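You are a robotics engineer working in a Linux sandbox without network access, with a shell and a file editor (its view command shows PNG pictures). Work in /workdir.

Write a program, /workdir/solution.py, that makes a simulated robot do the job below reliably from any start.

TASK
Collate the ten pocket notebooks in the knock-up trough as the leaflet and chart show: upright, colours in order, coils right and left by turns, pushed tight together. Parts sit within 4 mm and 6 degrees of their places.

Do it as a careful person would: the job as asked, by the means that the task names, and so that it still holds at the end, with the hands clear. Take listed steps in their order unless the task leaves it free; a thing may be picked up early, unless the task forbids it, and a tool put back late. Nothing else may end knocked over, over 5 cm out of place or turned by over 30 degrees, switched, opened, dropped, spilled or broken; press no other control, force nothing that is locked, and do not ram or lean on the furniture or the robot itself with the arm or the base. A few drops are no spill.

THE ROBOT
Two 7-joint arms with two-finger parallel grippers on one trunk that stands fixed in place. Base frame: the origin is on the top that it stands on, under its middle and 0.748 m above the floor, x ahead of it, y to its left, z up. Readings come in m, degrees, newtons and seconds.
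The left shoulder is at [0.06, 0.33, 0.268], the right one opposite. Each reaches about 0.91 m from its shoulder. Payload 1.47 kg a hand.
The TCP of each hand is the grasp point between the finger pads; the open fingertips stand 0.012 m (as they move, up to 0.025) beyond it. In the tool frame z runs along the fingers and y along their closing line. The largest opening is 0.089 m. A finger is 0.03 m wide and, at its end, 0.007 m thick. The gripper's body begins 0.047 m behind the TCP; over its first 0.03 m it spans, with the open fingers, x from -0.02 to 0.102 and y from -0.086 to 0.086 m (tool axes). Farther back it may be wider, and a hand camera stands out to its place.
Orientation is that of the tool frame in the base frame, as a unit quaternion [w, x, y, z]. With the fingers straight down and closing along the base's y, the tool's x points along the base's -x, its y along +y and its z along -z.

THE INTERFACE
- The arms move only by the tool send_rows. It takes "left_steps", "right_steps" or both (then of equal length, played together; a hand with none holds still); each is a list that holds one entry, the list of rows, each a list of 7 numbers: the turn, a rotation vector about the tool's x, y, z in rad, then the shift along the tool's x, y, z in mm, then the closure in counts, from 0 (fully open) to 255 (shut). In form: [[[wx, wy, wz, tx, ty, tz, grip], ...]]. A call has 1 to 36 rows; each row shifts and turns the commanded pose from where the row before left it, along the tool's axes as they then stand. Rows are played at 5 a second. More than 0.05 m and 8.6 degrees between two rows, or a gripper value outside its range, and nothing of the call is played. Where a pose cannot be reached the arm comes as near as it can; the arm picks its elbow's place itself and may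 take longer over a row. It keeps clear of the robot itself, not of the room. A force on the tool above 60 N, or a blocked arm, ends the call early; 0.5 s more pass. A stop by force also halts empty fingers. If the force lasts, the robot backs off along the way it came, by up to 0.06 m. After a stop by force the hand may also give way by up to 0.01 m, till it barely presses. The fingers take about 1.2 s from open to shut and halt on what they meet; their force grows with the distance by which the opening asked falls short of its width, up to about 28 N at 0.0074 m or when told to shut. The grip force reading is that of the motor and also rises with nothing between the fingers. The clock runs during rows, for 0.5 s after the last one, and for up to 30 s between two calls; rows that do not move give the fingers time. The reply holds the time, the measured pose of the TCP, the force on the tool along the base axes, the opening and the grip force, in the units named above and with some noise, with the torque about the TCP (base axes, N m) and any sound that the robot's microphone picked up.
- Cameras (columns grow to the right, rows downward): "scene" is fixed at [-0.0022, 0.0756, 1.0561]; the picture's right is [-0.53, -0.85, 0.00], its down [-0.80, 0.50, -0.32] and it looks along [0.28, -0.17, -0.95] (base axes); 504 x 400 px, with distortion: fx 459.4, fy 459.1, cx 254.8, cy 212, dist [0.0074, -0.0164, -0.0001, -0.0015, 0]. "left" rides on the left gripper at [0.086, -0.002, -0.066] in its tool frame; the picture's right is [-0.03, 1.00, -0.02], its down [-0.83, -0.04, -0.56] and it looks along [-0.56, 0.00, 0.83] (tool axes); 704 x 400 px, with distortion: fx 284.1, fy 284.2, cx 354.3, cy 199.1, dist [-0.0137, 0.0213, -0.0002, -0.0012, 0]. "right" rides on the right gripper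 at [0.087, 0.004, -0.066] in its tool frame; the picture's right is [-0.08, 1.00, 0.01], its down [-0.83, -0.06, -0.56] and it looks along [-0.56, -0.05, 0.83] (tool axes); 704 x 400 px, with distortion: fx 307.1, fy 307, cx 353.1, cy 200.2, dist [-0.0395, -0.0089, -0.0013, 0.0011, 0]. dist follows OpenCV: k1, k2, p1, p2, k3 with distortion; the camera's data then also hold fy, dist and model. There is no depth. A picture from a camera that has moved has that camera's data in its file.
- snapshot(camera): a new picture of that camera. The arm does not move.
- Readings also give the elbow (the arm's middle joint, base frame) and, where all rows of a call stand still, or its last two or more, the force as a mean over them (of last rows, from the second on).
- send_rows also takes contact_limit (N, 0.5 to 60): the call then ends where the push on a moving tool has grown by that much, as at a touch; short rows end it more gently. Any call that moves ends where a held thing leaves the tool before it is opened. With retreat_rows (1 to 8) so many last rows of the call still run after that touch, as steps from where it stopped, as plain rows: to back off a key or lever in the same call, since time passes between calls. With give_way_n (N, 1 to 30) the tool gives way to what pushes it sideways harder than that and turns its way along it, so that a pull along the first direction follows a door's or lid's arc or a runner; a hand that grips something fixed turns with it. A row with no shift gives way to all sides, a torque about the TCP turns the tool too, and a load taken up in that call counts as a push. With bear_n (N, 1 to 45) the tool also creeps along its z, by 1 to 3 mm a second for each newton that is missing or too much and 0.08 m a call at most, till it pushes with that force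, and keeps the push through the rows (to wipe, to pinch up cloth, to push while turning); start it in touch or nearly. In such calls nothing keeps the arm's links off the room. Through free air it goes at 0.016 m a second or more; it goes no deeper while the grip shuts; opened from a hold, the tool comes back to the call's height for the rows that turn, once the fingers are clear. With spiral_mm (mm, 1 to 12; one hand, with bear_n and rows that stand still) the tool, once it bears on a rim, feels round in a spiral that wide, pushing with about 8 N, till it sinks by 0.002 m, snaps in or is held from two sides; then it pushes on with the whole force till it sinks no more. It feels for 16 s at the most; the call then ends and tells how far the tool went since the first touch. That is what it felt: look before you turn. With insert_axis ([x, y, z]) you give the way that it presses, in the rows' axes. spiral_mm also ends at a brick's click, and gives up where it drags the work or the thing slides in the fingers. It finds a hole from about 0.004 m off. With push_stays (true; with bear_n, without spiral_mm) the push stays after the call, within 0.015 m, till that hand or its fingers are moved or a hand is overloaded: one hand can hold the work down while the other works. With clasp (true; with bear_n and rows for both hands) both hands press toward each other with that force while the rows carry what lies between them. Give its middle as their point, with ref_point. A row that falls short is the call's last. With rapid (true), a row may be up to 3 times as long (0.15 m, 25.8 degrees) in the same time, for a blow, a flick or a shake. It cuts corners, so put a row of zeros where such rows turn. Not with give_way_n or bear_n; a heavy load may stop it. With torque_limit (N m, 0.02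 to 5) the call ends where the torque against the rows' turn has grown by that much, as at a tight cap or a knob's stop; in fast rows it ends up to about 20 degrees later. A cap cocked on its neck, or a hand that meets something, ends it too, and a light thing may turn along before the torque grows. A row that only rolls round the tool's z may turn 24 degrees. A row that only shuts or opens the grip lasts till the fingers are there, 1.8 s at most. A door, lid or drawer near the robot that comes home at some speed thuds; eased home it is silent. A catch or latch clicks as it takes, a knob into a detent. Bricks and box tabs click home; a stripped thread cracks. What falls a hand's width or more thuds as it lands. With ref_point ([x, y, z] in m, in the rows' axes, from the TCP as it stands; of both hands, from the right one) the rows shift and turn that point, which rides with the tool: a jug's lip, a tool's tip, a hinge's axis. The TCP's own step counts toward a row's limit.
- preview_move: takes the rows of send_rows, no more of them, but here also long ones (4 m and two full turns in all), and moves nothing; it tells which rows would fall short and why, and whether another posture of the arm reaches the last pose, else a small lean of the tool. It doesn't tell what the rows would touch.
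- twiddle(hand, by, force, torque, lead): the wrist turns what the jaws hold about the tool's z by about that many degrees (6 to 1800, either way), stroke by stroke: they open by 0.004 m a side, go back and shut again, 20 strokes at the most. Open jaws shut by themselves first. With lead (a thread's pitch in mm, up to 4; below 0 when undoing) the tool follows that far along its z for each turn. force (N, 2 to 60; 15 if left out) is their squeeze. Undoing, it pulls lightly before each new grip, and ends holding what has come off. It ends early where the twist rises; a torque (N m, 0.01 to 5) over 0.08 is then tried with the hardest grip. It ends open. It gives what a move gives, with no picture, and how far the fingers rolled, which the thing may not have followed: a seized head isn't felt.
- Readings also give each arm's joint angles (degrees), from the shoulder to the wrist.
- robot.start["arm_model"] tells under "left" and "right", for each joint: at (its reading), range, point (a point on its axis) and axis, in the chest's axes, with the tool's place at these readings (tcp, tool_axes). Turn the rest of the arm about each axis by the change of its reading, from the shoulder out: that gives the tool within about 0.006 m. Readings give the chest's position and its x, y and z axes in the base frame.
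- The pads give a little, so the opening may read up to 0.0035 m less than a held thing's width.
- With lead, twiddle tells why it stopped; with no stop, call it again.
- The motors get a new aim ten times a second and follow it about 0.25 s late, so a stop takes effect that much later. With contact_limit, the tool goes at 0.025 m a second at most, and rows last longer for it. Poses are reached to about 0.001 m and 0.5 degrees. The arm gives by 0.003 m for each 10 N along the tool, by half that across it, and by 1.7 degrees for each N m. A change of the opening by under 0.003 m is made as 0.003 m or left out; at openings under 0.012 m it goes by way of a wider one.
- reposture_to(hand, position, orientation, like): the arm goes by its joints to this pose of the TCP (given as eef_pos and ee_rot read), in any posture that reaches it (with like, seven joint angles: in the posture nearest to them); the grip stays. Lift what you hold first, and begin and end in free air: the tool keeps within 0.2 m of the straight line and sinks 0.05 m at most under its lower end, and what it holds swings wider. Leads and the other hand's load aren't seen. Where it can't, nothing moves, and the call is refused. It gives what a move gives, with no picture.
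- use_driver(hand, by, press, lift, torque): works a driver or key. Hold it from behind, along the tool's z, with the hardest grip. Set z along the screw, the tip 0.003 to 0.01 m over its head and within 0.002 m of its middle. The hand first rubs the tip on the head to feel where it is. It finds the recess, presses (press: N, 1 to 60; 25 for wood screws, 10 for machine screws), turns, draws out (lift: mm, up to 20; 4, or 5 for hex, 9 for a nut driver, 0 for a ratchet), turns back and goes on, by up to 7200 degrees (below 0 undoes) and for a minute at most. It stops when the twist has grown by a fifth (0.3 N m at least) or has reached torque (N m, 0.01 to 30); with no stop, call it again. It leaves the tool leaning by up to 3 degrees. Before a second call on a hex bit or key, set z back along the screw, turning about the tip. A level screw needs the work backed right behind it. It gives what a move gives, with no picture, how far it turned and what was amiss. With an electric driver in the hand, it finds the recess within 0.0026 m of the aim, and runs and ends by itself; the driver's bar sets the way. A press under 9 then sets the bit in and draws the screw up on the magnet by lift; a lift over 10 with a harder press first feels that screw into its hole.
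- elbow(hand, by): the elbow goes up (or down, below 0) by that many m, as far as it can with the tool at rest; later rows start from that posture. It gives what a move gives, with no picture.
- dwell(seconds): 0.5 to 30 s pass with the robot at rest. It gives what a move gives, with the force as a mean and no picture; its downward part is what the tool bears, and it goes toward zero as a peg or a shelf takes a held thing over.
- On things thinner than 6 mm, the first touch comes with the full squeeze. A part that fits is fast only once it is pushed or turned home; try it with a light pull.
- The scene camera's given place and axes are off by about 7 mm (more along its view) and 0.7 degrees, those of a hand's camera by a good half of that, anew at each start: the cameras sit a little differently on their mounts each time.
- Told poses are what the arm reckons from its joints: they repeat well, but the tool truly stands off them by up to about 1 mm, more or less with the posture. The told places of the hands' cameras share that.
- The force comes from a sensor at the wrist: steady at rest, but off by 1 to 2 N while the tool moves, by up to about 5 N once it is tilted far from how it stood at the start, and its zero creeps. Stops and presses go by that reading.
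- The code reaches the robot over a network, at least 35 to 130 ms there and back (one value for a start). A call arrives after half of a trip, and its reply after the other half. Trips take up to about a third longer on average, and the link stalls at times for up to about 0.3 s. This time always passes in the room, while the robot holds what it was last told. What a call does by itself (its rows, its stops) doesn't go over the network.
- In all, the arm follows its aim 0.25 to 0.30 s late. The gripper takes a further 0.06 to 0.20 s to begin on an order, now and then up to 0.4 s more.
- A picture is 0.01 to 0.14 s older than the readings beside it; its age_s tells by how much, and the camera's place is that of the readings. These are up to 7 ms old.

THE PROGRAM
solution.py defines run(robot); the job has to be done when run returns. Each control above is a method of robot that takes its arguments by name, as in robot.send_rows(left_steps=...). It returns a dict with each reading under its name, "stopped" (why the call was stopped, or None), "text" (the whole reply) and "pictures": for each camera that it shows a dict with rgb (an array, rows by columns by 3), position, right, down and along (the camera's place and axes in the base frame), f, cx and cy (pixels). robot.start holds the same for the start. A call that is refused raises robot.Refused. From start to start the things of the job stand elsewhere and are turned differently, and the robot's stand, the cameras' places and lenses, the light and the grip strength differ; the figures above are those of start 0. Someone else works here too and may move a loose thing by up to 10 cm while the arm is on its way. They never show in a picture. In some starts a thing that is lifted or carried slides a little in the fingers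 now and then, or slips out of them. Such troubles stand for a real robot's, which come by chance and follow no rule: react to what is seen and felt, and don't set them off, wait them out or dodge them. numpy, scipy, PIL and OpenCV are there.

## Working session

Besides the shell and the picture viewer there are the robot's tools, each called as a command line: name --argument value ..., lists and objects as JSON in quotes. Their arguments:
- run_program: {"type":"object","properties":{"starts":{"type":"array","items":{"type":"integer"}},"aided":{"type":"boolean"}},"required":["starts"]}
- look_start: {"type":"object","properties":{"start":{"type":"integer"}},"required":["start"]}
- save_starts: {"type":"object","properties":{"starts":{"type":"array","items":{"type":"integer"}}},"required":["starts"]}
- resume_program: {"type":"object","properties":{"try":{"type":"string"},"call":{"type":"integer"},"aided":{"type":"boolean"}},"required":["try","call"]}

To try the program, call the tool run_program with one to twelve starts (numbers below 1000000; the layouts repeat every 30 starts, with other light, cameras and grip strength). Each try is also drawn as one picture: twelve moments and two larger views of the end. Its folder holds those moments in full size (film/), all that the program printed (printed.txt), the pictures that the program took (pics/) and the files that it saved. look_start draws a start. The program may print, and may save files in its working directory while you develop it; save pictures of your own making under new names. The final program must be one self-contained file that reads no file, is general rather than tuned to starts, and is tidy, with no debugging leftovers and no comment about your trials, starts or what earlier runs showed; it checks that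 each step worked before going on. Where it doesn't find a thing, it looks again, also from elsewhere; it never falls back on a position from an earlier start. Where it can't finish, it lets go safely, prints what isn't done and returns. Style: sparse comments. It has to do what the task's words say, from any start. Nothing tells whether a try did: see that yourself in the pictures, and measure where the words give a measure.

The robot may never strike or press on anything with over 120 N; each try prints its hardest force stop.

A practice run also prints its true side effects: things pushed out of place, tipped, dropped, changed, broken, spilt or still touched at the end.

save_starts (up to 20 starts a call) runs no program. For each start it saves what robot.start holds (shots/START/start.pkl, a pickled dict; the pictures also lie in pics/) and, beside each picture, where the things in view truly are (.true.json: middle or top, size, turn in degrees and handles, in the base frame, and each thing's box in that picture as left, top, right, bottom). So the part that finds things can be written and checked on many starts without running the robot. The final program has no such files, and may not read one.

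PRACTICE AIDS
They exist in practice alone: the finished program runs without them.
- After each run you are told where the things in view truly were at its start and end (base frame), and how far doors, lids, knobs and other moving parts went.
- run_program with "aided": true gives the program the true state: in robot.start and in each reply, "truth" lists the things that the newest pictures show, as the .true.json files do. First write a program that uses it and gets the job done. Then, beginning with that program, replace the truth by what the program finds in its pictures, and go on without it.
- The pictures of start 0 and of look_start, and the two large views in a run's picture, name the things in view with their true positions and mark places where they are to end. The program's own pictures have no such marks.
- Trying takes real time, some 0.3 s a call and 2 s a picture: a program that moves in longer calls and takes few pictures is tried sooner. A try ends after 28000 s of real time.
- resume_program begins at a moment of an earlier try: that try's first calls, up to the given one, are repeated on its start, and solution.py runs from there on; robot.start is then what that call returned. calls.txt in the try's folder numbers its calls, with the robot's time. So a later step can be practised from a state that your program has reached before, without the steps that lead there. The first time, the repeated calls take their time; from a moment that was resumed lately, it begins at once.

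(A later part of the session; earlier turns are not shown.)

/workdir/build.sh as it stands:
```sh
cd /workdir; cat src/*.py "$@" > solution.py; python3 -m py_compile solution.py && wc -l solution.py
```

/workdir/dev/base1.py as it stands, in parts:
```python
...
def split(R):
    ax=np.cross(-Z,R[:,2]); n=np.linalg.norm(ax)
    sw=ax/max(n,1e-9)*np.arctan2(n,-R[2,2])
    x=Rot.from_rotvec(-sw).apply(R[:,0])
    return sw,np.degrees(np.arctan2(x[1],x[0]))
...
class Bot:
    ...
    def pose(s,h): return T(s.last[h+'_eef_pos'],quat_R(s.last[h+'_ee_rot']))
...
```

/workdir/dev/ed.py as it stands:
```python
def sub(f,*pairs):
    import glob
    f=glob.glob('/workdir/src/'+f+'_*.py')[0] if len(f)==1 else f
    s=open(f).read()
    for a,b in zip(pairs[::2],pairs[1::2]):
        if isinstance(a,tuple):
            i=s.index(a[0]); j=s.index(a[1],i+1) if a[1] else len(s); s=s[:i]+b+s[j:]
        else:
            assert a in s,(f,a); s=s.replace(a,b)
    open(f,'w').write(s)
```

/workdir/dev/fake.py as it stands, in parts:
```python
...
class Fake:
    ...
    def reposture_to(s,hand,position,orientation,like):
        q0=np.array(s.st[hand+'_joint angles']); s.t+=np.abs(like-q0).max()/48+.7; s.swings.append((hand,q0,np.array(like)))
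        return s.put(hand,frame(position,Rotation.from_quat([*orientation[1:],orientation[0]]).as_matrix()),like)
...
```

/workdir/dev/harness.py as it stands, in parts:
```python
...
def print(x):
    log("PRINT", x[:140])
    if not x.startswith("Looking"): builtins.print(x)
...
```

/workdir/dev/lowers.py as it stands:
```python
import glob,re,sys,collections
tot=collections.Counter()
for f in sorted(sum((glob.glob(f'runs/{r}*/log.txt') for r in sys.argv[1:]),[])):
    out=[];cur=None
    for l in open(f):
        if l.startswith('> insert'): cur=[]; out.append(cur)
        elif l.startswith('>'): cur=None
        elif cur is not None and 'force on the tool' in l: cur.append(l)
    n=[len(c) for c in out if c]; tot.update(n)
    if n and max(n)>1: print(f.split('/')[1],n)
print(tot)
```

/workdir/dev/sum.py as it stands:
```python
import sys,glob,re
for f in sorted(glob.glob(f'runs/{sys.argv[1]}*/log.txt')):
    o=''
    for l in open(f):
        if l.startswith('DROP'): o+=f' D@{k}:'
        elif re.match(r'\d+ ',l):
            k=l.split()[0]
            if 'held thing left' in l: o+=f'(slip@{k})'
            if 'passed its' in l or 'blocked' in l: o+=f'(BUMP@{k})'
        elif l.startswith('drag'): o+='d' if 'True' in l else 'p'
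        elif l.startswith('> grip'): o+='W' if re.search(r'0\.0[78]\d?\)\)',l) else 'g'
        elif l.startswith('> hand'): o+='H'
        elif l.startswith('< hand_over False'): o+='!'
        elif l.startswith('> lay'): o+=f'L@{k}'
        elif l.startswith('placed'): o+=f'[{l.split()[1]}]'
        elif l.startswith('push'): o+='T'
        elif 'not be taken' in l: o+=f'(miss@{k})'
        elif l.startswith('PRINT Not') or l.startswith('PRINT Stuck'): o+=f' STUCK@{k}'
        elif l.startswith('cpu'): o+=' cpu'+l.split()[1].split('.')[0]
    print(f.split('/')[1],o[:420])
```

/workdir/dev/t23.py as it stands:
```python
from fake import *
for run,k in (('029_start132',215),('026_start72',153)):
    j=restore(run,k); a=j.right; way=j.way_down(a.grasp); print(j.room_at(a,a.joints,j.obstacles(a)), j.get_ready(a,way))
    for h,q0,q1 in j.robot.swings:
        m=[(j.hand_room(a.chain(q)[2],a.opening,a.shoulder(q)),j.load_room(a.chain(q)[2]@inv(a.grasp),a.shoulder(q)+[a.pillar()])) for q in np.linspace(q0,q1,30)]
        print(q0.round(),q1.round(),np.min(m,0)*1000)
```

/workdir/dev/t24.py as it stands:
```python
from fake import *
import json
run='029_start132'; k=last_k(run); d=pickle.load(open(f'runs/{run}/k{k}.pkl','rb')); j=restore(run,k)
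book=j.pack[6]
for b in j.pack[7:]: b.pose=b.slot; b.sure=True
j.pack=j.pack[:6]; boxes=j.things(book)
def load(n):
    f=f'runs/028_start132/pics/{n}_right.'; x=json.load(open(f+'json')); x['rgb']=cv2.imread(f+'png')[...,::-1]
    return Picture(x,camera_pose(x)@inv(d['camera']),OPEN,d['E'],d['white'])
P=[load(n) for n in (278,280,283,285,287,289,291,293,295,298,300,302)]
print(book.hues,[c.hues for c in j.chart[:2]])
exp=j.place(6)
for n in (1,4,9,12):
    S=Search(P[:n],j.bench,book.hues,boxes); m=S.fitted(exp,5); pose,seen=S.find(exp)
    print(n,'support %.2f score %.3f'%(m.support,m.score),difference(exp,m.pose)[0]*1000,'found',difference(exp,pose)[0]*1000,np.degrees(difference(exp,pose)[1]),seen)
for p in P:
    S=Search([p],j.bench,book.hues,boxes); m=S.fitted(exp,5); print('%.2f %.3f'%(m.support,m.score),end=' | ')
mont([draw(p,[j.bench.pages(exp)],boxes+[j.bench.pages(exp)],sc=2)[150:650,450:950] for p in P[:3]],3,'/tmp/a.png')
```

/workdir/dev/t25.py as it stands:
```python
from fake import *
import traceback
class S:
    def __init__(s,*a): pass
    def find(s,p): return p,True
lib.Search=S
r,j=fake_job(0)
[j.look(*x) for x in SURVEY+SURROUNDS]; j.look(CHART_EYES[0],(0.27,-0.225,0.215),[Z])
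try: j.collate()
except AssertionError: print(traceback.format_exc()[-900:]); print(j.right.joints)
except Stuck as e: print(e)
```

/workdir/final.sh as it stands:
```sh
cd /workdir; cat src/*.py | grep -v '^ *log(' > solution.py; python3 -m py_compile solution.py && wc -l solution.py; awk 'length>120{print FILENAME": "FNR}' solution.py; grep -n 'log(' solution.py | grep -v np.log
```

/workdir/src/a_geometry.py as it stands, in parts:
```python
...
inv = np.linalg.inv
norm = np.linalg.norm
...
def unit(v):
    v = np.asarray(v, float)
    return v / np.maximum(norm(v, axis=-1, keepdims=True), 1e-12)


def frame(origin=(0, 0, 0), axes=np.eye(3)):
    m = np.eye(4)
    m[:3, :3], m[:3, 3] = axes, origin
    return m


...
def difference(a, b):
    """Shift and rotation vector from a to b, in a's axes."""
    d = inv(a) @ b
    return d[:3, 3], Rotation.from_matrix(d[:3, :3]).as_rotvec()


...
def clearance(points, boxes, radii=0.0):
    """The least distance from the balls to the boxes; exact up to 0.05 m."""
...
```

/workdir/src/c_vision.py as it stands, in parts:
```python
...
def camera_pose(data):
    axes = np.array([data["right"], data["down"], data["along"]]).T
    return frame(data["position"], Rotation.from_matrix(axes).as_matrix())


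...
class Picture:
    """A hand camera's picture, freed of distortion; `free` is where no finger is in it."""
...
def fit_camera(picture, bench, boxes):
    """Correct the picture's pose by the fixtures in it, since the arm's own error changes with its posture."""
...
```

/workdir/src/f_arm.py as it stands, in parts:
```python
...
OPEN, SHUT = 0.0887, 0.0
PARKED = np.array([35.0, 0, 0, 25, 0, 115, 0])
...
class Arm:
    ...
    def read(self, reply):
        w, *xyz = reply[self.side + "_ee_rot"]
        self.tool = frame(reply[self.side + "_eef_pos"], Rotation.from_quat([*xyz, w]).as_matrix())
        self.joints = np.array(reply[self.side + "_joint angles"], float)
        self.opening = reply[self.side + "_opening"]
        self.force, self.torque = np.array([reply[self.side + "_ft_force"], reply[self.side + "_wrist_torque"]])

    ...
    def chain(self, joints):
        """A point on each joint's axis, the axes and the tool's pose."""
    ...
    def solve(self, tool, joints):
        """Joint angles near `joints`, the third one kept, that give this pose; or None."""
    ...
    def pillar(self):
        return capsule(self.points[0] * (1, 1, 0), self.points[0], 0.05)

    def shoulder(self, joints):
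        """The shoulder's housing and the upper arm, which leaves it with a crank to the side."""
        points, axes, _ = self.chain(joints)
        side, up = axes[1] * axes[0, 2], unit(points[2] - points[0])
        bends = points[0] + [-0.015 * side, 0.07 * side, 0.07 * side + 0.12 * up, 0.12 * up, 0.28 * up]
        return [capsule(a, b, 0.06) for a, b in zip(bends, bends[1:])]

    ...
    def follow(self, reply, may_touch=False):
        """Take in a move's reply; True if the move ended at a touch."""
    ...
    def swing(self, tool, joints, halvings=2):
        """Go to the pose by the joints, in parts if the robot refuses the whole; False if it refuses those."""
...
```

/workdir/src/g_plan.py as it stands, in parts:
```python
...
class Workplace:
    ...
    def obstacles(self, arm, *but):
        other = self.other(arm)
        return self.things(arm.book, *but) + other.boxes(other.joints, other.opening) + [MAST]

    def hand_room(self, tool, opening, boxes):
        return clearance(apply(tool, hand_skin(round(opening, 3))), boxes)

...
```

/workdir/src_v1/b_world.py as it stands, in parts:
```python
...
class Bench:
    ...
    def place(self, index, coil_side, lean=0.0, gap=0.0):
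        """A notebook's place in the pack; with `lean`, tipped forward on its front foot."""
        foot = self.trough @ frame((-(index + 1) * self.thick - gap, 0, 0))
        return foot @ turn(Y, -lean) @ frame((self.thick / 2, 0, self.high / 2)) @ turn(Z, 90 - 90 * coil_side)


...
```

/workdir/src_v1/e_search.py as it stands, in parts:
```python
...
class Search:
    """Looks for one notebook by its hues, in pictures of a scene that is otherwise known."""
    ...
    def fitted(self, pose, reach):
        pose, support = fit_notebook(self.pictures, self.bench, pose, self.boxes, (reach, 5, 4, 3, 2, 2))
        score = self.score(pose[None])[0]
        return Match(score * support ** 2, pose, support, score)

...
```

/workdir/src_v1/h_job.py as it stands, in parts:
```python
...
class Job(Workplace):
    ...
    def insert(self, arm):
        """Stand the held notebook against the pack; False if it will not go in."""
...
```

```bash
cd /workdir && python3 - <<'EOF'
import sys; sys.path.insert(0,'/workdir/dev')
from ed import sub
sub('h',"""next(overviews, [])), [])
""","""next(overviews, [])), [])
                for picture in pictures:
                    fit_camera(picture, self.bench, boxes)
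""")
sub('g','''if need be by way of higher ones. False if there is no way."""''','''if need be higher up and further out. False if there is no way."""''',
"""            higher = arm.solve(frame(0.1 * Z) @ arm.chain(joints)[2], joints)
""","""            pose = arm.chain(joints)[2]
            outward = (pose[:3, 3] - arm.points[0]) * (1, 1, 0)
            higher = arm.solve(frame(0.1 * Z + max(0.24 - norm(outward), 0) * unit(outward)) @ pose, joints)
""")
EOF
python3 dev/t23.py; python3 dev/t25.py; timeout 550 python3 dev/t5.py
```

```text
0.0151235508639853 True
[104. -70. -28. 146. -24. 130.   5.] [ 82. -40. -28. 119. -34. 123. -33.] [15.1 38.2]
[ 82. -40. -28. 119. -34. 123. -33.] [ 14. -34.   0. 139.  33.  77. 105.] [50. 50.]
0.015720308906883793 True
[104. -70. -28. 146. -24. 130.   6.] [ 82. -39. -28. 119. -33. 123. -31.] [15.7 37.8]
[ 82. -39. -28. 119. -33. 123. -31.] [ 15. -34.   0. 139.  33.  77. 105.] [50. 50.]
()
    ~~~~~~~~~~^^
  File "/workdir/src/h_job.py", line 382, in fetch
    if (book.fell or not self.is_near(book, index, (0.02, 0.005, 0.0045), 20)) and self.pick(book):
                                                                                   ~~~~~~~~~^^^^^^
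  File "/workdir/src/h_job.py", line 129, in pick
    self.park(self.other(arm))
    ~~~~~~~~~^^^^^^^^^^^^^^^^^
  File "/workdir/src/g_plan.py", line 143, in park
    arm.move(frame(max(0.3 - arm.tool[2, 3], 0) * Z) @ arm.tool)
    ~~~~~~~~^^^^^^^^^^^^^^^^^^^^^^^^^^^^^^^^^^^^^^^^^^^^^^^^^^^^
  File "/workdir/src/f_arm.py", line 135, in move
    reply = self.robot.send_rows(**{self.side + "_steps": [rows[i:i + 36]]}, **options)
  File "/workdir/dev/fake.py", line 22, in send_rows
    q=s.A[h].solve(T,q); assert q is not None,'rows out of reach'
                                ^^^^^^^^^^^^^
AssertionError: rows out of reach

[  88.   -41.6    0.   167.   -43.8   73.9 -156.9]
0 1111111111 r r r [] 3 0.30 84 room 47 50 cpu 7 rows out of reach3 
1 1111111111 r r r r r r r r r r [40] 10 0.29 192 room 50 50 cpu 5  
2 1111111111 r r r l r0.3 r r r r r [40] 10 0.30 193 room 50 50 cpu 30  
3 1111111111 r r r r r0.3 r r r r r [40] 10 0.33 179 room 50 50 cpu 13  
4 1111111111 r r r r r0.3 r r r r r [40] 10 0.32 178 room 50 50 cpu 7  
5 1111111111 r r r r r r r r r r [40] 10 0.31 191 room 50 50 cpu 8  
6 1111111111 r r r r r0.3 r0.3 r r r r [40] 10 0.32 191 room 50 50 cpu 21  
7 1111111111 r r r r r r r r r r [40] 10 0.32 177 room 50 50 cpu 6  
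8 1111111111 r r r r r1.7 r0.3 r r r r [40] 11 0.39 203 room 18 46 cpu 18  
9 1111111111 r r r r0.3 r r r r r0.3 r [40] 10 0.34 182 room 50 50 cpu 10  
10 1111111111 r r r r r0.3 r0.3 r r r r [40] 10 0.32 193 room 50 50 cpu 9  
11 1111111111 r r r r r r r r r r [40] 10 0.30 182 room 50 50 cpu 7  
12 1111111111 r r r r r1.7 r1.3 r0.3 r r r [40] 10 0.32 217 room 23 39 cpu 18  
13 1111111111 r r r r r0.3 r r r r r [40] 10 0.34 192 room 50 50 cpu 17  
14 1111111111 r0.3 r0.3 r l0.3 r r r r r0.3 r [40] 10 0.32 202 room 41 50 cpu 16  
15 1111111111 r r r r r r r r r r [40] 10 0.30 181 room 50 50 cpu 6  
16 1111111101 r r r r0.3 r r r r r0.3 r [40] 10 0.31 176 room 50 50 cpu 7  
17 1111111111 r r r r0.3 r r r r r r [40] 10 0.33 184 room 50 50 cpu 9  
18 1111111111 r r r r0.3 r0.3 r r r r0.3 r [40] 10 0.32 182 room 50 50 cpu 14  
19 1111111111 r r r r r r r r r r [40] 10 0.31 195 room 50 50 cpu 5  
20 1111111111 r r r r0.3 r r r r r0.3 r [40] 10 0.33 185 room 50 50 cpu 11  
21 1111111111 r r r r r r r r r r [40] 10 0.30 175 room 50 50 cpu 5  
22 1111111111 r r r r r r r r r r [40] 10 0.30 192 room 50 50 cpu 6  
23 1111111111 r r r r r0.3 r r r r r [40] 10 0.34 194 room 50 50 cpu 13  
24 1111111111 r r r r r0.3 r r r r r [40] 10 0.33 197 room 50 50 cpu 6  
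25 1111111101 r r0.3 r l0.3 r r r r r0.3 r [40] 10 0.32 195 room 50 50 cpu 13  
26 1111111111 r r r r0.3 r r r r r0.3 r [40] 10 0.32 186 room 50 50 cpu 9  
27 1111111111 r r r r r r r r r r [40] 10 0.31 192 room 25 50 cpu 9  
28 1111111111 r r r r r r r r r r [40] 10 0.30 195 room 50 50 cpu 9  
29 1111111111 r r r r r r r r r r [40] 10 0.33 193 room 50 50 cpu 14  
```

```bash
cd /workdir && cat >> dev/t25.py <<'EOF'
a=j.right; print([ (q0.round(),q1.round()) for h,q0,q1 in r.swings[-2:]], a.tool[:3,3]*1000, a.tool[:3,2], a.opening)
B=j.obstacles(a)
def worst(q):
    T=a.chain(q)[2]; L=B+[a.pillar()]+a.shoulder(q)
    h=[j.hand_room(T,a.opening,[b]) for b in L]; c=[a.clearance(q,[b]) for b in B]
    return round(min(h)*1000),L[np.argmin(h)].kind,int(np.argmin(h)-len(B)),round(min(c)*1000),B[np.argmin(c)].kind,int(np.argmin(c)-len(B))
print([worst(q) for q in np.linspace(a.joints,PARKED,30)[:6]])
up=a.solve(frame(.1*Z)@a.tool,a.joints); print(up)
if up is not None: print([worst(q) for q in np.linspace(a.joints,up,5)])
EOF
python3 dev/t25.py | tail -5
```

```text
[  88.   -41.6    0.   167.   -43.8   73.9 -156.9]
[(array([ 50.,   9.,   0.,  97.,   1.,  75., -34.]), array([ 30., -16.,   0., 121.,   7.,  85., 126.])), (array([ 32., -18.,   0., 133.,   8.,  74., 126.]), array([  88.,  -42.,    0.,  167.,  -44.,   74., -157.]))] [ 216.5 -141.7  178. ] [ 0.7 -0.2 -0.7] 0.0227
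[(40, 'robot', 1, 11, 'robot', -1), (50, 'wood', -64, 2, 'robot', -1), (50, 'wood', -64, 1, 'robot', -1), (50, 'wood', -64, 7, 'robot', -1), (50, 'wood', -64, 17, 'robot', -1), (50, 'wood', -64, 30, 'robot', -1)]
None
```

```bash
cd /workdir && python3 - <<'EOF'
import sys; sys.path.insert(0,'/workdir/dev')
from ed import sub
sub('f',"""        self.read(start)
""","""        self.read(start)
        self.came_from = self.joints
""","""as_quat().tolist()
        try:
""","""as_quat().tolist()
        self.came_from = self.joints
        try:
""")
sub('g',"""        detours = [], down, up, up + down, up + turn_last + down, up + turn_first + down, up + [PARKED] + down
""","""        detours = ([], down, up, up + down, up + turn_last + down, up + turn_first + down,
                   [arm.came_from] + down, up + [PARKED] + down)
""")
EOF
python3 dev/t5.py 0 2 8 12; python3 dev/t23.py; sh build.sh dev/harness.py
```

```text
0 1111111111 r r r r r1.7 l0.3 r r r r [40] 10 0.32 221 room 29 44 cpu 22  
2 1111111111 r r r l r0.3 r r r r r [40] 10 0.30 221 room 50 50 cpu 34  
8 1111111111 r r r r r1.7 r0.3 r r r r [40] 11 0.39 203 room 18 46 cpu 19  
12 1111111111 r r r r r1.7 r1.3 r0.3 r r r [40] 10 0.32 229 room 23 39 cpu 20  
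0.0151235508639853 True
[104. -70. -28. 146. -24. 130.   5.] [ 82. -40. -28. 119. -34. 123. -33.] [15.1 38.2]
[ 82. -40. -28. 119. -34. 123. -33.] [ 14. -34.   0. 139.  33.  77. 105.] [50. 50.]
0.015720308906883793 True
[104. -70. -28. 146. -24. 130.   6.] [ 82. -39. -28. 119. -33. 123. -31.] [15.7 37.8]
[ 82. -39. -28. 119. -33. 123. -31.] [ 15. -34.   0. 139.  33.  77. 105.] [50. 50.]
1486 solution.py
```

run_program --starts '[132,72,42,68,60,57]' --aided true

```text
start 132: the program ran to its end; ended at 451 s after 252 calls; force stops 0; side effects: none; picture: runs/033_start132/film.png
truly, at the start (base frame, m): pocket notebook middle [0.296, 0.076, 0.069], turned -96.0 degrees; pocket notebook middle [0.335, 0.072, 0.069], turned -96.0 degrees; pocket notebook middle [0.375, 0.068, 0.069], turned -96.0 degrees; pocket notebook middle [0.217, 0.084, 0.069], turned -96.0 degrees; pocket notebook middle [0.217, -0.318, 0.069], turned -96.0 degrees; pocket notebook middle [0.257, -0.322, 0.069], turned -96.0 degrees; pocket notebook middle [0.296, -0.326, 0.069], turned -96.0 degrees; pocket notebook middle [0.256, 0.08, 0.069], turned -96.0 degrees; pocket notebook middle [0.336, -0.33, 0.069], turned -96.0 degrees; leaflet middle [0.564, 0.045, 0.216], turned -96.0 degrees; collating chart middle [0.523, -0.373, 0.202], turned -96.0 degrees
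truly, at the end (base frame, m): pocket notebook middle [0.324, -0.128, 0.081], turned 84.0 degrees; pocket notebook middle [0.317, -0.127, 0.084], turned -96.0 degrees; pocket notebook middle [0.309, -0.127, 0.086], turned 84.0 degrees; pocket notebook middle [0.302, -0.126, 0.089], turned -96.0 degrees; pocket notebook middle [0.294, -0.126, 0.092], turned 84.0 degrees; pocket notebook middle [0.287, -0.125, 0.095], turned -96.0 degrees; pocket notebook middle [0.279, -0.124, 0.097], turned 84.0 degrees; pocket notebook middle [0.272, -0.123, 0.1], turned -96.0 degrees; pocket notebook middle [0.264, -0.123, 0.103], turned 84.0 degrees; pocket notebook middle [0.257, -0.122, 0.106], turned -96.0 degrees

start 72: the program ran to its end; ended at 444 s after 241 calls; force stops 0; side effects: none; picture: runs/033_start72/film.png
truly, at the start (base frame, m): pocket notebook middle [0.296, 0.076, 0.069], turned -96.0 degrees; pocket notebook middle [0.335, 0.072, 0.069], turned -96.0 degrees; pocket notebook middle [0.375, 0.068, 0.069], turned -96.0 degrees; pocket notebook middle [0.217, 0.084, 0.069], turned -96.0 degrees; pocket notebook middle [0.178, -0.314, 0.069], turned -96.0 degrees; pocket notebook middle [0.217, -0.318, 0.069], turned -96.0 degrees; pocket notebook middle [0.257, -0.322, 0.069], turned -96.0 degrees; pocket notebook middle [0.296, -0.326, 0.069], turned -96.0 degrees; pocket notebook middle [0.256, 0.08, 0.069], turned -96.0 degrees; pocket notebook middle [0.336, -0.33, 0.069], turned -96.0 degrees; collating chart middle [0.523, -0.373, 0.202], turned -96.0 degrees; leaflet middle [0.564, 0.045, 0.216], turned -96.0 degrees
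truly, at the end (base frame, m): pocket notebook middle [0.324, -0.128, 0.081], turned 84.0 degrees; pocket notebook middle [0.317, -0.127, 0.084], turned -96.0 degrees; pocket notebook middle [0.31, -0.127, 0.086], turned 84.0 degrees; pocket notebook middle [0.302, -0.126, 0.089], turned -96.0 degrees; pocket notebook middle [0.295, -0.123, 0.092], turned 84.0 degrees; pocket notebook middle [0.287, -0.125, 0.094], turned -96.0 degrees; pocket notebook middle [0.28, -0.123, 0.097], turned 84.0 degrees; pocket notebook middle [0.272, -0.122, 0.1], turned -96.0 degrees; pocket notebook middle [0.265, -0.122, 0.103], turned 84.0 degrees; pocket notebook middle [0.257, -0.121, 0.105], turned -96.0 degrees

start 42: the program ran to its end; ended at 404 s after 225 calls; force stops 0; side effects: none; picture: runs/033_start42/film.png
truly, at the start (base frame, m): pocket notebook middle [0.296, 0.076, 0.069], turned -96.0 degrees; pocket notebook middle [0.335, 0.072, 0.069], turned -96.0 degrees; pocket notebook middle [0.375, 0.068, 0.069], turned -96.0 degrees; pocket notebook middle [0.178, -0.314, 0.069], turned -96.0 degrees; pocket notebook middle [0.217, -0.318, 0.069], turned -96.0 degrees; pocket notebook middle [0.257, -0.322, 0.069], turned -96.0 degrees; pocket notebook middle [0.296, -0.326, 0.069], turned -96.0 degrees; pocket notebook middle [0.256, 0.08, 0.069], turned -96.0 degrees; pocket notebook middle [0.336, -0.33, 0.069], turned -96.0 degrees; leaflet middle [0.564, 0.045, 0.216], turned -96.0 degrees; collating chart middle [0.523, -0.373, 0.202], turned -96.0 degrees
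truly, at the end (base frame, m): pocket notebook middle [0.324, -0.129, 0.081], turned 84.0 degrees; pocket notebook middle [0.317, -0.126, 0.084], turned -96.0 degrees; pocket notebook middle [0.309, -0.127, 0.086], turned 84.0 degrees; pocket notebook middle [0.302, -0.126, 0.089], turned -96.0 degrees; pocket notebook middle [0.295, -0.125, 0.092], turned 84.0 degrees; pocket notebook middle [0.287, -0.124, 0.095], turned -96.0 degrees; pocket notebook middle [0.28, -0.125, 0.097], turned 84.0 degrees; pocket notebook middle [0.272, -0.124, 0.1], turned -96.0 degrees; pocket notebook middle [0.265, -0.122, 0.103], turned 84.0 degrees; pocket notebook middle [0.257, -0.121, 0.105], turned -96.0 degrees

start 68: the program ran to its end; ended at 420 s after 223 calls; force stops 0; side effects: none; picture: runs/033_start68/film.png
truly, at the start (base frame, m): pocket notebook middle [0.317, 0.049, 0.065], turned -94.0 degrees; pocket notebook middle [0.358, 0.046, 0.065], turned -94.0 degrees; pocket notebook middle [0.399, 0.043, 0.065], turned -94.0 degrees; pocket notebook middle [0.235, 0.054, 0.065], turned -94.0 degrees; pocket notebook middle [0.21, -0.345, 0.065], turned -94.0 degrees; pocket notebook middle [0.251, -0.348, 0.065], turned -94.0 degrees; pocket notebook middle [0.292, -0.351, 0.065], turned -94.0 degrees; pocket notebook middle [0.332, -0.353, 0.065], turned -94.0 degrees; pocket notebook middle [0.276, 0.051, 0.065], turned -94.0 degrees; pocket notebook middle [0.373, -0.356, 0.065], turned -94.0 degrees; collating chart middle [0.567, -0.384, 0.193], turned -94.0 degrees; leaflet middle [0.583, 0.027, 0.202], turned -94.0 degrees
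truly, at the end (base frame, m): pocket notebook middle [0.351, -0.155, 0.076], turned 86.0 degrees; pocket notebook middle [0.343, -0.152, 0.079], turned -94.0 degrees; pocket notebook middle [0.336, -0.153, 0.082], turned 86.0 degrees; pocket notebook middle [0.328, -0.152, 0.085], turned -94.0 degrees; pocket notebook middle [0.32, -0.151, 0.088], turned 86.0 degrees; pocket notebook middle [0.313, -0.15, 0.09], turned -94.0 degrees; pocket notebook middle [0.305, -0.15, 0.093], turned 86.0 degrees; pocket notebook middle [0.297, -0.15, 0.096], turned -94.0 degrees; pocket notebook middle [0.29, -0.151, 0.099], turned 86.0 degrees; pocket notebook middle [0.282, -0.149, 0.102], turned -94.0 degrees

start 60: the program ran to its end; ended at 438 s after 246 calls; force stops 0; side effects: none; picture: runs/033_start60/film.png
truly, at the start (base frame, m): pocket notebook middle [0.308, 0.08, 0.066], turned -97.0 degrees; pocket notebook middle [0.348, 0.076, 0.066], turned -97.0 degrees; pocket notebook middle [0.389, 0.071, 0.066], turned -97.0 degrees; pocket notebook middle [0.227, 0.09, 0.066], turned -97.0 degrees; pocket notebook middle [0.181, -0.308, 0.066], turned -97.0 degrees; pocket notebook middle [0.222, -0.312, 0.066], turned -97.0 degrees; pocket notebook middle [0.262, -0.317, 0.066], turned -97.0 degrees; pocket notebook middle [0.303, -0.322, 0.066], turned -97.0 degrees; pocket notebook middle [0.267, 0.085, 0.066], turned -97.0 degrees; pocket notebook middle [0.344, -0.326, 0.066], turned -97.0 degrees; collating chart middle [0.525, -0.372, 0.196], turned -97.0 degrees; leaflet middle [0.573, 0.045, 0.201], turned -97.0 degrees
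truly, at the end (base frame, m): pocket notebook middle [0.331, -0.125, 0.078], turned 83.0 degrees; pocket notebook middle [0.324, -0.124, 0.08], turned -97.0 degrees; pocket notebook middle [0.316, -0.123, 0.083], turned 83.0 degrees; pocket notebook middle [0.308, -0.122, 0.086], turned -97.0 degrees; pocket notebook middle [0.301, -0.119, 0.089], turned 83.0 degrees; pocket notebook middle [0.293, -0.119, 0.092], turned -97.0 degrees; pocket notebook middle [0.286, -0.117, 0.094], turned 83.0 degrees; pocket notebook middle [0.278, -0.119, 0.097], turned -97.0 degrees; pocket notebook middle [0.27, -0.117, 0.1], turned 83.0 degrees; pocket notebook middle [0.262, -0.115, 0.103], turned -97.0 degrees

start 57: the program ran to its end; ended at 400 s after 220 calls; force stops 0; side effects: none; picture: runs/033_start57/film.png
truly, at the start (base frame, m): pocket notebook middle [0.34, 0.085, 0.067], turned -90.0 degrees; pocket notebook middle [0.379, 0.085, 0.067], turned -90.0 degrees; pocket notebook middle [0.417, 0.085, 0.067], turned -90.0 degrees; pocket notebook middle [0.263, 0.084, 0.067], turned -90.0 degrees; pocket notebook middle [0.264, -0.316, 0.067], turned -90.0 degrees; pocket notebook middle [0.303, -0.316, 0.067], turned -90.0 degrees; pocket notebook middle [0.341, -0.315, 0.067], turned -90.0 degrees; pocket notebook middle [0.38, -0.315, 0.067], turned -90.0 degrees; pocket notebook middle [0.302, 0.084, 0.067], turned -90.0 degrees; pocket notebook middle [0.418, -0.315, 0.067], turned -90.0 degrees; collating chart middle [0.611, -0.317, 0.203], turned -89.0 degrees; leaflet middle [0.601, 0.089, 0.196], turned -91.0 degrees
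truly, at the end (base frame, m): pocket notebook middle [0.385, -0.116, 0.078], turned 90.0 degrees; pocket notebook middle [0.378, -0.114, 0.081], turned -90.0 degrees; pocket notebook middle [0.37, -0.116, 0.084], turned 90.0 degrees; pocket notebook middle [0.363, -0.115, 0.086], turned -90.0 degrees; pocket notebook middle [0.356, -0.117, 0.089], turned 90.0 degrees; pocket notebook middle [0.349, -0.117, 0.092], turned -90.0 degrees; pocket notebook middle [0.341, -0.116, 0.094], turned 90.0 degrees; pocket notebook middle [0.334, -0.117, 0.097], turned -90.0 degrees; pocket notebook middle [0.327, -0.115, 0.1], turned 90.0 degrees; pocket notebook middle [0.32, -0.115, 0.102], turned -90.0 degrees
```

```bash
cd /workdir && python3 dev/sum.py 033; python3 dev/lowers.py 033; grep -c -E 'REFUSED|blocked' runs/033_*/log.txt; cat dev/drops.py; cat > dev/t28.py <<'EOF'
exec(open('dev/t24.py').read().split("print(book.hues")[0])
exp=j.place(6)
for p in P[:9]: fit_camera(p,j.bench,boxes)
for n in (4,9,12):
    m=Search(P[:n],j.bench,book.hues,boxes).fitted(exp,5); print(n,round(m.support,2),difference(exp,m.pose)[0]*1000)
# pictures that show few or no fixtures must not break the fit
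d=pickle.load(open('runs/029_start132/k215.pkl','rb')); n=0
for f in sorted(glob.glob('runs/028_start136/pics/*_right.png')):
    x=json.load(open(f[:-3]+'json')); x['rgb']=cv2.imread(f)[...,::-1]
    fit_camera(Picture(x,camera_pose(x)@inv(d['camera']),OPEN,d['E'],d['white']),j.bench,boxes); n+=1
print(n,'ok')
EOF
python3 dev/t28.py
```

```text
033_start132 g[0]g[1]Tg[2]g[3]g[4]g[5]g(slip@157)(slip@158)g[6]g[7]g[8]g[9]T cpu38
033_start42 g[0]g[1]g[2]g[3]g[4]g[5]g[6]g[7]g[8]g[9]T cpu29
033_start57 g[0]g[1]Tg[2]g[3]g[4]g[5]g[6]g[7]g[8]g[9]T cpu18
033_start60 g[0]g[1]g[2]g[3]g[4]g[5]g[6]g[7]g[8]g[9]T cpu32
033_start68 g[0]g[1]g[2]g[3]g[4]g[5]g[6]g[7]g[8]g[9]T cpu28
033_start72 g[0]g[1]g[2]g[3]g[4]g[5]g[6]g[7]g(slip@186)g[8]g[9]T cpu23
033_start132 [1, 3, 1, 1, 1, 1, 2, 1, 1, 1]
033_start60 [1, 3, 1, 1, 1, 1, 1, 4, 1, 1]
Counter({1: 56, 3: 2, 2: 1, 4: 1})
runs/033_start132/log.txt:0
runs/033_start42/log.txt:0
runs/033_start57/log.txt:0
runs/033_start60/log.txt:0
runs/033_start68/log.txt:0
runs/033_start72/log.txt:0

# ======== dev: forced drops
P_DROP = 0.45
_get = Proxy.__getattr__
def dropping(s, name):
    call = _get(s, name)
    if name != 'reposture_to': return call
    def f(**k):
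        j = JOB[0]; arm = getattr(j, k['hand'])
        if 'rng' not in s.__dict__: s.rng = np.random.default_rng(int(s.start['pictures']['scene']['rgb'].sum()) + SEED); s.done = set()
        if arm.book and id(arm.book) not in s.done:
            s.done.add(id(arm.book))
            if s.rng.random() < P_DROP:
                u = s.rng.uniform(-0.03, 1); q0, q1 = arm.joints, np.array(k['like'])
                q = q0 + (q1 - q0) * max(u, 0); T = arm.chain(q)[2]
                if u > 0 and not arm.swing(T, q): return call(**k)
                T2 = arm.chain(q0 + (q1 - q0) * np.clip(u + 28 / np.abs(q1 - q0).max(), 0, 1))[2] if u > 0 else frame(u * 0.6 * Z) @ arm.tool
                arm.asked = 0.0227; rows = arm.rows([T2], 0.04); arm.asked = SHUT
                for r in rows[:1 if u > 0 else -1]: r[6] = 255
                r = dict(_get(s, 'send_rows')(**{arm.side + '_steps': [rows + [[0] * 6 + [190], [0] * 6 + [255]]]}))
                r['stopped'] = 'the held thing left the tool'; log('DROP', round(u, 2), j.books.index(arm.book)); return r
        return call(**k)
    return f
Proxy.__getattr__ = dropping
SEED = 1
4 0.76 [0.5 1.  0.2]
9 0.85 [0.5 1.1 0.3]
12 0.89 [0.5 0.9 0.4]
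91 ok
```

```bash
cd /workdir && grep -n -B5 -A5 'PRINT' runs/033_start132/log.txt | cut -c1-200; grep -h -A12 '> insert' runs/033_start60/log.txt | grep -E 'force on' | sed -E 's/\] \[[^]]*\] F/] F/; s/ send_r//; s/h?and\): the force.*/STOP/' | cut -c1-90
```

```text
191-> grip 153 right (np.float64(0.3), np.float64(0.008))
192-154 send_r r 273.4 [  -1. -185.  169.] [ 22. -53.  -1. 166. -15.  74. -58.] F [-0.6, -0.1, -0.1] o 0.0223 
193-155 send_r r 276.0 [  -1. -196.  125.] [ 20. -50.  -3. 172. -17.  66. -58.] F [0.2, -0.1, -0.1] o 0.0223 
194-156 send_r r 277.4 [  -1. -196.  125.] [ 20. -50.  -3. 172. -17.  66. -58.] F [0.1, -0.1, -0.2] o 0.0079 
195-157 send_r r 280.4 [  -1. -196.  170.] [ 21. -54.  -2. 166. -16.  75. -59.] F [0.0, -0.2, -0.2] o 0.0 and): the held thing left the tool; the commanded 
196:PRINT Looking again: a notebook slipped out of the fingers
197-> locate 157  
198-158 repost r 288.2 [  -1. -196.  170.] [ 21. -54.  -2. 166. -16.  75. -59.] F [0.0, -0.1, -0.3] o 0.0  held thing left the tool; the commanded pose is n
199-159 send_r r 290.3 [  -1. -196.  170.] [ 21. -54.  -2. 166. -16.  75. -59.] F [-0.2, -0.2, -0.2] o 0.0889 
200-160 snap 13
201-161 repost r 292.7 [  12. -276.  185.] [-55. -50.   0. 166.  33.  80. -60.] F [-0.1, 0.0, -0.1] o 0.0889 
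28 r 54.1 [ 51.  -0. 142.] F [0.3, -0.1, 0.3] o 0.0081 STOP
49 r 95.1 [ 53.   0. 190.] F [0.2, -0.2, -0.2] o 0.0081 STOP
52 r 98.0 [ 52.  -3. 191.] F [0.5, 0.5, 0.7] o 0.0081 STOP
55 r 102.8 [ 43.  -3. 146.] F [0.5, 0.2, -0.7] o 0.0081 STOP
74 r 133.2 [ 36.  -0. 147.] F [0.9, 1.0, 1.0] o 0.0081 STOP
93 r 165.9 [ 28.   0. 152.] F [0.1, -0.2, 0.9] o 0.0081 STOP
116 r 207.0 [ 21.  -7. 161.] F [0.8, 0.0, 0.3] o 0.0081 STOP
137 r 245.8 [ 12.  33. 156.] F [0.6, 0.5, 0.5] o 0.0081 STOP
162 r 296.0 [  5.  -3. 159.] F [0.9, 0.0, 0.3] o 0.0081 STOP
183 r 332.6 [  6.   1. 206.] F [0.4, 0.3, -0.3] o 0.0081 STOP
186 r 335.5 [  7.   4. 212.] F [0.5, -0.6, 1.1] o 0.0081 STOP
189 r 338.5 [  6.   2. 209.] F [0.9, -0.5, 0.2] o 0.0081 STOP
192 r 343.4 [ -2.  -2. 162.] F [0.5, 0.5, 0.5] o 0.0081 STOP
211 r 374.3 [-11.   1. 165.] F [1.1, -0.1, 0.6] o 0.0081 STOP
230 r 408.7 [-18.   0. 168.] F [0.8, -0.4, 0.9] o 0.0081 STOP
```

```bash
cd /workdir && python3 - <<'EOF'
import sys; sys.path.insert(0,'/workdir/dev')
from ed import sub
sub('f',"""            self.follow(self.robot.reposture_to(hand=self.side, position=tool[:3, 3].tolist(),
                                                orientation=[w, *xyz], like=joints.tolist()))
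""","""            halted = self.follow(self.robot.reposture_to(hand=self.side, position=tool[:3, 3].tolist(),
                                                         orientation=[w, *xyz], like=joints.tolist()))
""","""                    and self.swing(tool, joints, halvings - 1))
        return True
""","""                    and self.swing(tool, joints, halvings - 1))
        return not halted or halvings > 0 and self.swing(tool, joints, halvings - 1)
""")
EOF
sed -i 's/^P_DROP = .*/P_DROP = 0.25/; s/^SEED = .*/SEED = 7/' dev/drops.py; sh build.sh dev/harness.py dev/drops.py
```

```text
1511 solution.py
```

run_program --starts '[12,8,14,21]' --aided true

```text
start 12: the program ran to its end; ended at 712 s after 356 calls; force stops 0; side effects: none; picture: runs/034_start12/film.png
truly, at the start (base frame, m): pocket notebook middle [0.296, 0.076, 0.069], turned -96.0 degrees; pocket notebook middle [0.335, 0.072, 0.069], turned -96.0 degrees; pocket notebook middle [0.375, 0.068, 0.069], turned -96.0 degrees; pocket notebook middle [0.217, 0.084, 0.069], turned -96.0 degrees; pocket notebook middle [0.178, -0.314, 0.069], turned -96.0 degrees; pocket notebook middle [0.217, -0.318, 0.069], turned -96.0 degrees; pocket notebook middle [0.257, -0.322, 0.069], turned -96.0 degrees; pocket notebook middle [0.296, -0.326, 0.069], turned -96.0 degrees; pocket notebook middle [0.256, 0.08, 0.069], turned -96.0 degrees; pocket notebook middle [0.336, -0.33, 0.069], turned -96.0 degrees; leaflet middle [0.564, 0.045, 0.216], turned -96.0 degrees; collating chart middle [0.523, -0.373, 0.202], turned -96.0 degrees
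truly, at the end (base frame, m): pocket notebook middle [0.324, -0.128, 0.081], turned 84.0 degrees; pocket notebook middle [0.317, -0.126, 0.084], turned -96.0 degrees; pocket notebook middle [0.309, -0.128, 0.086], turned 84.0 degrees; pocket notebook middle [0.302, -0.127, 0.089], turned -96.0 degrees; pocket notebook middle [0.295, -0.125, 0.092], turned 84.0 degrees; pocket notebook middle [0.287, -0.124, 0.094], turned -96.0 degrees; pocket notebook middle [0.28, -0.124, 0.097], turned 84.0 degrees; pocket notebook middle [0.272, -0.122, 0.1], turned -96.0 degrees; pocket notebook middle [0.265, -0.123, 0.103], turned 84.0 degrees; pocket notebook middle [0.257, -0.121, 0.105], turned -96.0 degrees

start 8: the program ran to its end; ended at 671 s after 361 calls; force stops 0; side effects: none; picture: runs/034_start8/film.png
truly, at the start (base frame, m): pocket notebook middle [0.317, 0.049, 0.065], turned -94.0 degrees; pocket notebook middle [0.358, 0.046, 0.065], turned -94.0 degrees; pocket notebook middle [0.399, 0.043, 0.065], turned -94.0 degrees; pocket notebook middle [0.235, 0.054, 0.065], turned -94.0 degrees; pocket notebook middle [0.21, -0.345, 0.065], turned -94.0 degrees; pocket notebook middle [0.251, -0.348, 0.065], turned -94.0 degrees; pocket notebook middle [0.292, -0.351, 0.065], turned -94.0 degrees; pocket notebook middle [0.332, -0.353, 0.065], turned -94.0 degrees; pocket notebook middle [0.276, 0.051, 0.065], turned -94.0 degrees; pocket notebook middle [0.373, -0.356, 0.065], turned -94.0 degrees; collating chart middle [0.567, -0.384, 0.193], turned -94.0 degrees; leaflet middle [0.583, 0.027, 0.202], turned -94.0 degrees
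truly, at the end (base frame, m): pocket notebook middle [0.351, -0.155, 0.076], turned 86.0 degrees; pocket notebook middle [0.343, -0.153, 0.079], turned -94.0 degrees; pocket notebook middle [0.335, -0.153, 0.082], turned 86.0 degrees; pocket notebook middle [0.328, -0.152, 0.085], turned -94.0 degrees; pocket notebook middle [0.32, -0.151, 0.088], turned 86.0 degrees; pocket notebook middle [0.313, -0.151, 0.09], turned -94.0 degrees; pocket notebook middle [0.305, -0.151, 0.093], turned 86.0 degrees; pocket notebook middle [0.297, -0.15, 0.096], turned -94.0 degrees; pocket notebook middle [0.289, -0.15, 0.099], turned 86.0 degrees; pocket notebook middle [0.281, -0.149, 0.102], turned -94.0 degrees

start 14: the program ran to its end; ended at 752 s after 380 calls; force stops 0; side effects: none; picture: runs/034_start14/film.png
truly, at the start (base frame, m): pocket notebook middle [0.163, 0.182, 0.07], turned -58.0 degrees; pocket notebook middle [0.197, 0.203, 0.07], turned -58.0 degrees; pocket notebook middle [0.231, 0.224, 0.07], turned -58.0 degrees; pocket notebook middle [0.095, 0.139, 0.07], turned -58.0 degrees; pocket notebook middle [0.306, -0.2, 0.07], turned -58.0 degrees; pocket notebook middle [0.34, -0.179, 0.07], turned -58.0 degrees; pocket notebook middle [0.374, -0.158, 0.07], turned -58.0 degrees; pocket notebook middle [0.408, -0.137, 0.07], turned -58.0 degrees; pocket notebook middle [0.129, 0.161, 0.07], turned -58.0 degrees; pocket notebook middle [0.442, -0.116, 0.07], turned -58.0 degrees; leaflet middle [0.396, 0.32, 0.215], turned -58.0 degrees; collating chart middle [0.617, -0.037, 0.204], turned -58.0 degrees
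truly, at the end (base frame, m): pocket notebook middle [0.309, 0.039, 0.082], turned 122.0 degrees; pocket notebook middle [0.303, 0.035, 0.084], turned -58.0 degrees; pocket notebook middle [0.297, 0.03, 0.087], turned 122.0 degrees; pocket notebook middle [0.29, 0.027, 0.09], turned -58.0 degrees; pocket notebook middle [0.284, 0.022, 0.093], turned 122.0 degrees; pocket notebook middle [0.278, 0.017, 0.095], turned -58.0 degrees; pocket notebook middle [0.271, 0.015, 0.098], turned 122.0 degrees; pocket notebook middle [0.265, 0.01, 0.101], turned -58.0 degrees; pocket notebook middle [0.259, 0.005, 0.104], turned 122.0 degrees; pocket notebook middle [0.252, 0.002, 0.106], turned -58.0 degrees

start 21: the program ran to its end; ended at 1031 s after 494 calls; force stops 0; side effects: none; picture: runs/034_start21/film.png
truly, at the start (base frame, m): pocket notebook middle [0.284, 0.187, 0.06], turned -76.0 degrees; pocket notebook middle [0.321, 0.197, 0.06], turned -76.0 degrees; pocket notebook middle [0.359, 0.206, 0.06], turned -76.0 degrees; pocket notebook middle [0.21, 0.169, 0.06], turned -76.0 degrees; pocket notebook middle [0.307, -0.219, 0.06], turned -76.0 degrees; pocket notebook middle [0.344, -0.21, 0.06], turned -76.0 degrees; pocket notebook middle [0.381, -0.201, 0.06], turned -76.0 degrees; pocket notebook middle [0.418, -0.192, 0.06], turned -76.0 degrees; pocket notebook middle [0.247, 0.178, 0.06], turned -76.0 degrees; pocket notebook middle [0.455, -0.182, 0.06], turned -76.0 degrees; leaflet middle [0.551, 0.25, 0.201], turned -76.0 degrees; collating chart middle [0.646, -0.161, 0.191], turned -76.0 degrees
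truly, at the end (base frame, m): pocket notebook middle [0.375, 0.004, 0.071], turned 104.0 degrees; pocket notebook middle [0.368, 0.002, 0.073], turned -76.0 degrees; pocket notebook middle [0.361, -0.001, 0.076], turned 104.0 degrees; pocket notebook middle [0.354, 0.0, 0.079], turned -76.0 degrees; pocket notebook middle [0.347, -0.004, 0.081], turned 104.0 degrees; pocket notebook middle [0.34, -0.004, 0.084], turned -76.0 degrees; pocket notebook middle [0.334, -0.008, 0.086], turned 104.0 degrees; pocket notebook middle [0.326, -0.007, 0.089], turned -76.0 degrees; pocket notebook middle [0.319, -0.009, 0.092], turned 104.0 degrees; pocket notebook middle [0.312, -0.013, 0.094], turned -76.0 degrees
```

```bash
cd /workdir && python3 dev/sum.py 034; grep -c -E 'blocked' runs/034_*/log.txt; sh final.sh; diff final_v1.py solution.py | grep -c '^[<>]'; grep -n -E 'truth|open\(|pickle|print\(' solution.py; python3 -m pyflakes solution.py 2>&1 | head -3
```

```text
034_start12 g(slip@23)g[0]g[1]g[2]g(slip@102)g[3]g D@143:g[4]g D@200:WHgHg[5]g[6]g[7]g[8]g[9]T cpu129
034_start14 g[0]g[1]Tg D@69:gHg[2]g[3]g(slip@166)g(miss@179)g[4]g[5]g D@234:g[6]g(slip@283)g D@300:g[7]g[8]g[9]T cpu91
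034_start21 g D@28:gHg[0]g D@92:dWHg[1]Tg D@177:pdpWH(slip@241)WHg[2]g D@296:g[3]g[4]g[5]g[6]g[7]g[8]g D@452:g[9]T cpu171
034_start8 g[0]g[1]g[2]g[3]g[4]g[5]g[6]g[7]g D@184:gHg(BUMP@269)[8]g D@291:WHWHg[9]T cpu74
runs/034_start12/log.txt:0
runs/034_start14/log.txt:0
runs/034_start21/log.txt:0
runs/034_start8/log.txt:2
1420 solution.py
60
1402:                print(f"Looking again: {mishap}")
1419:        print(f"Not done: {reason}; {len(job.pack)} of 10 notebooks are in the pack.")
python3.13: No module named pyflakes
```

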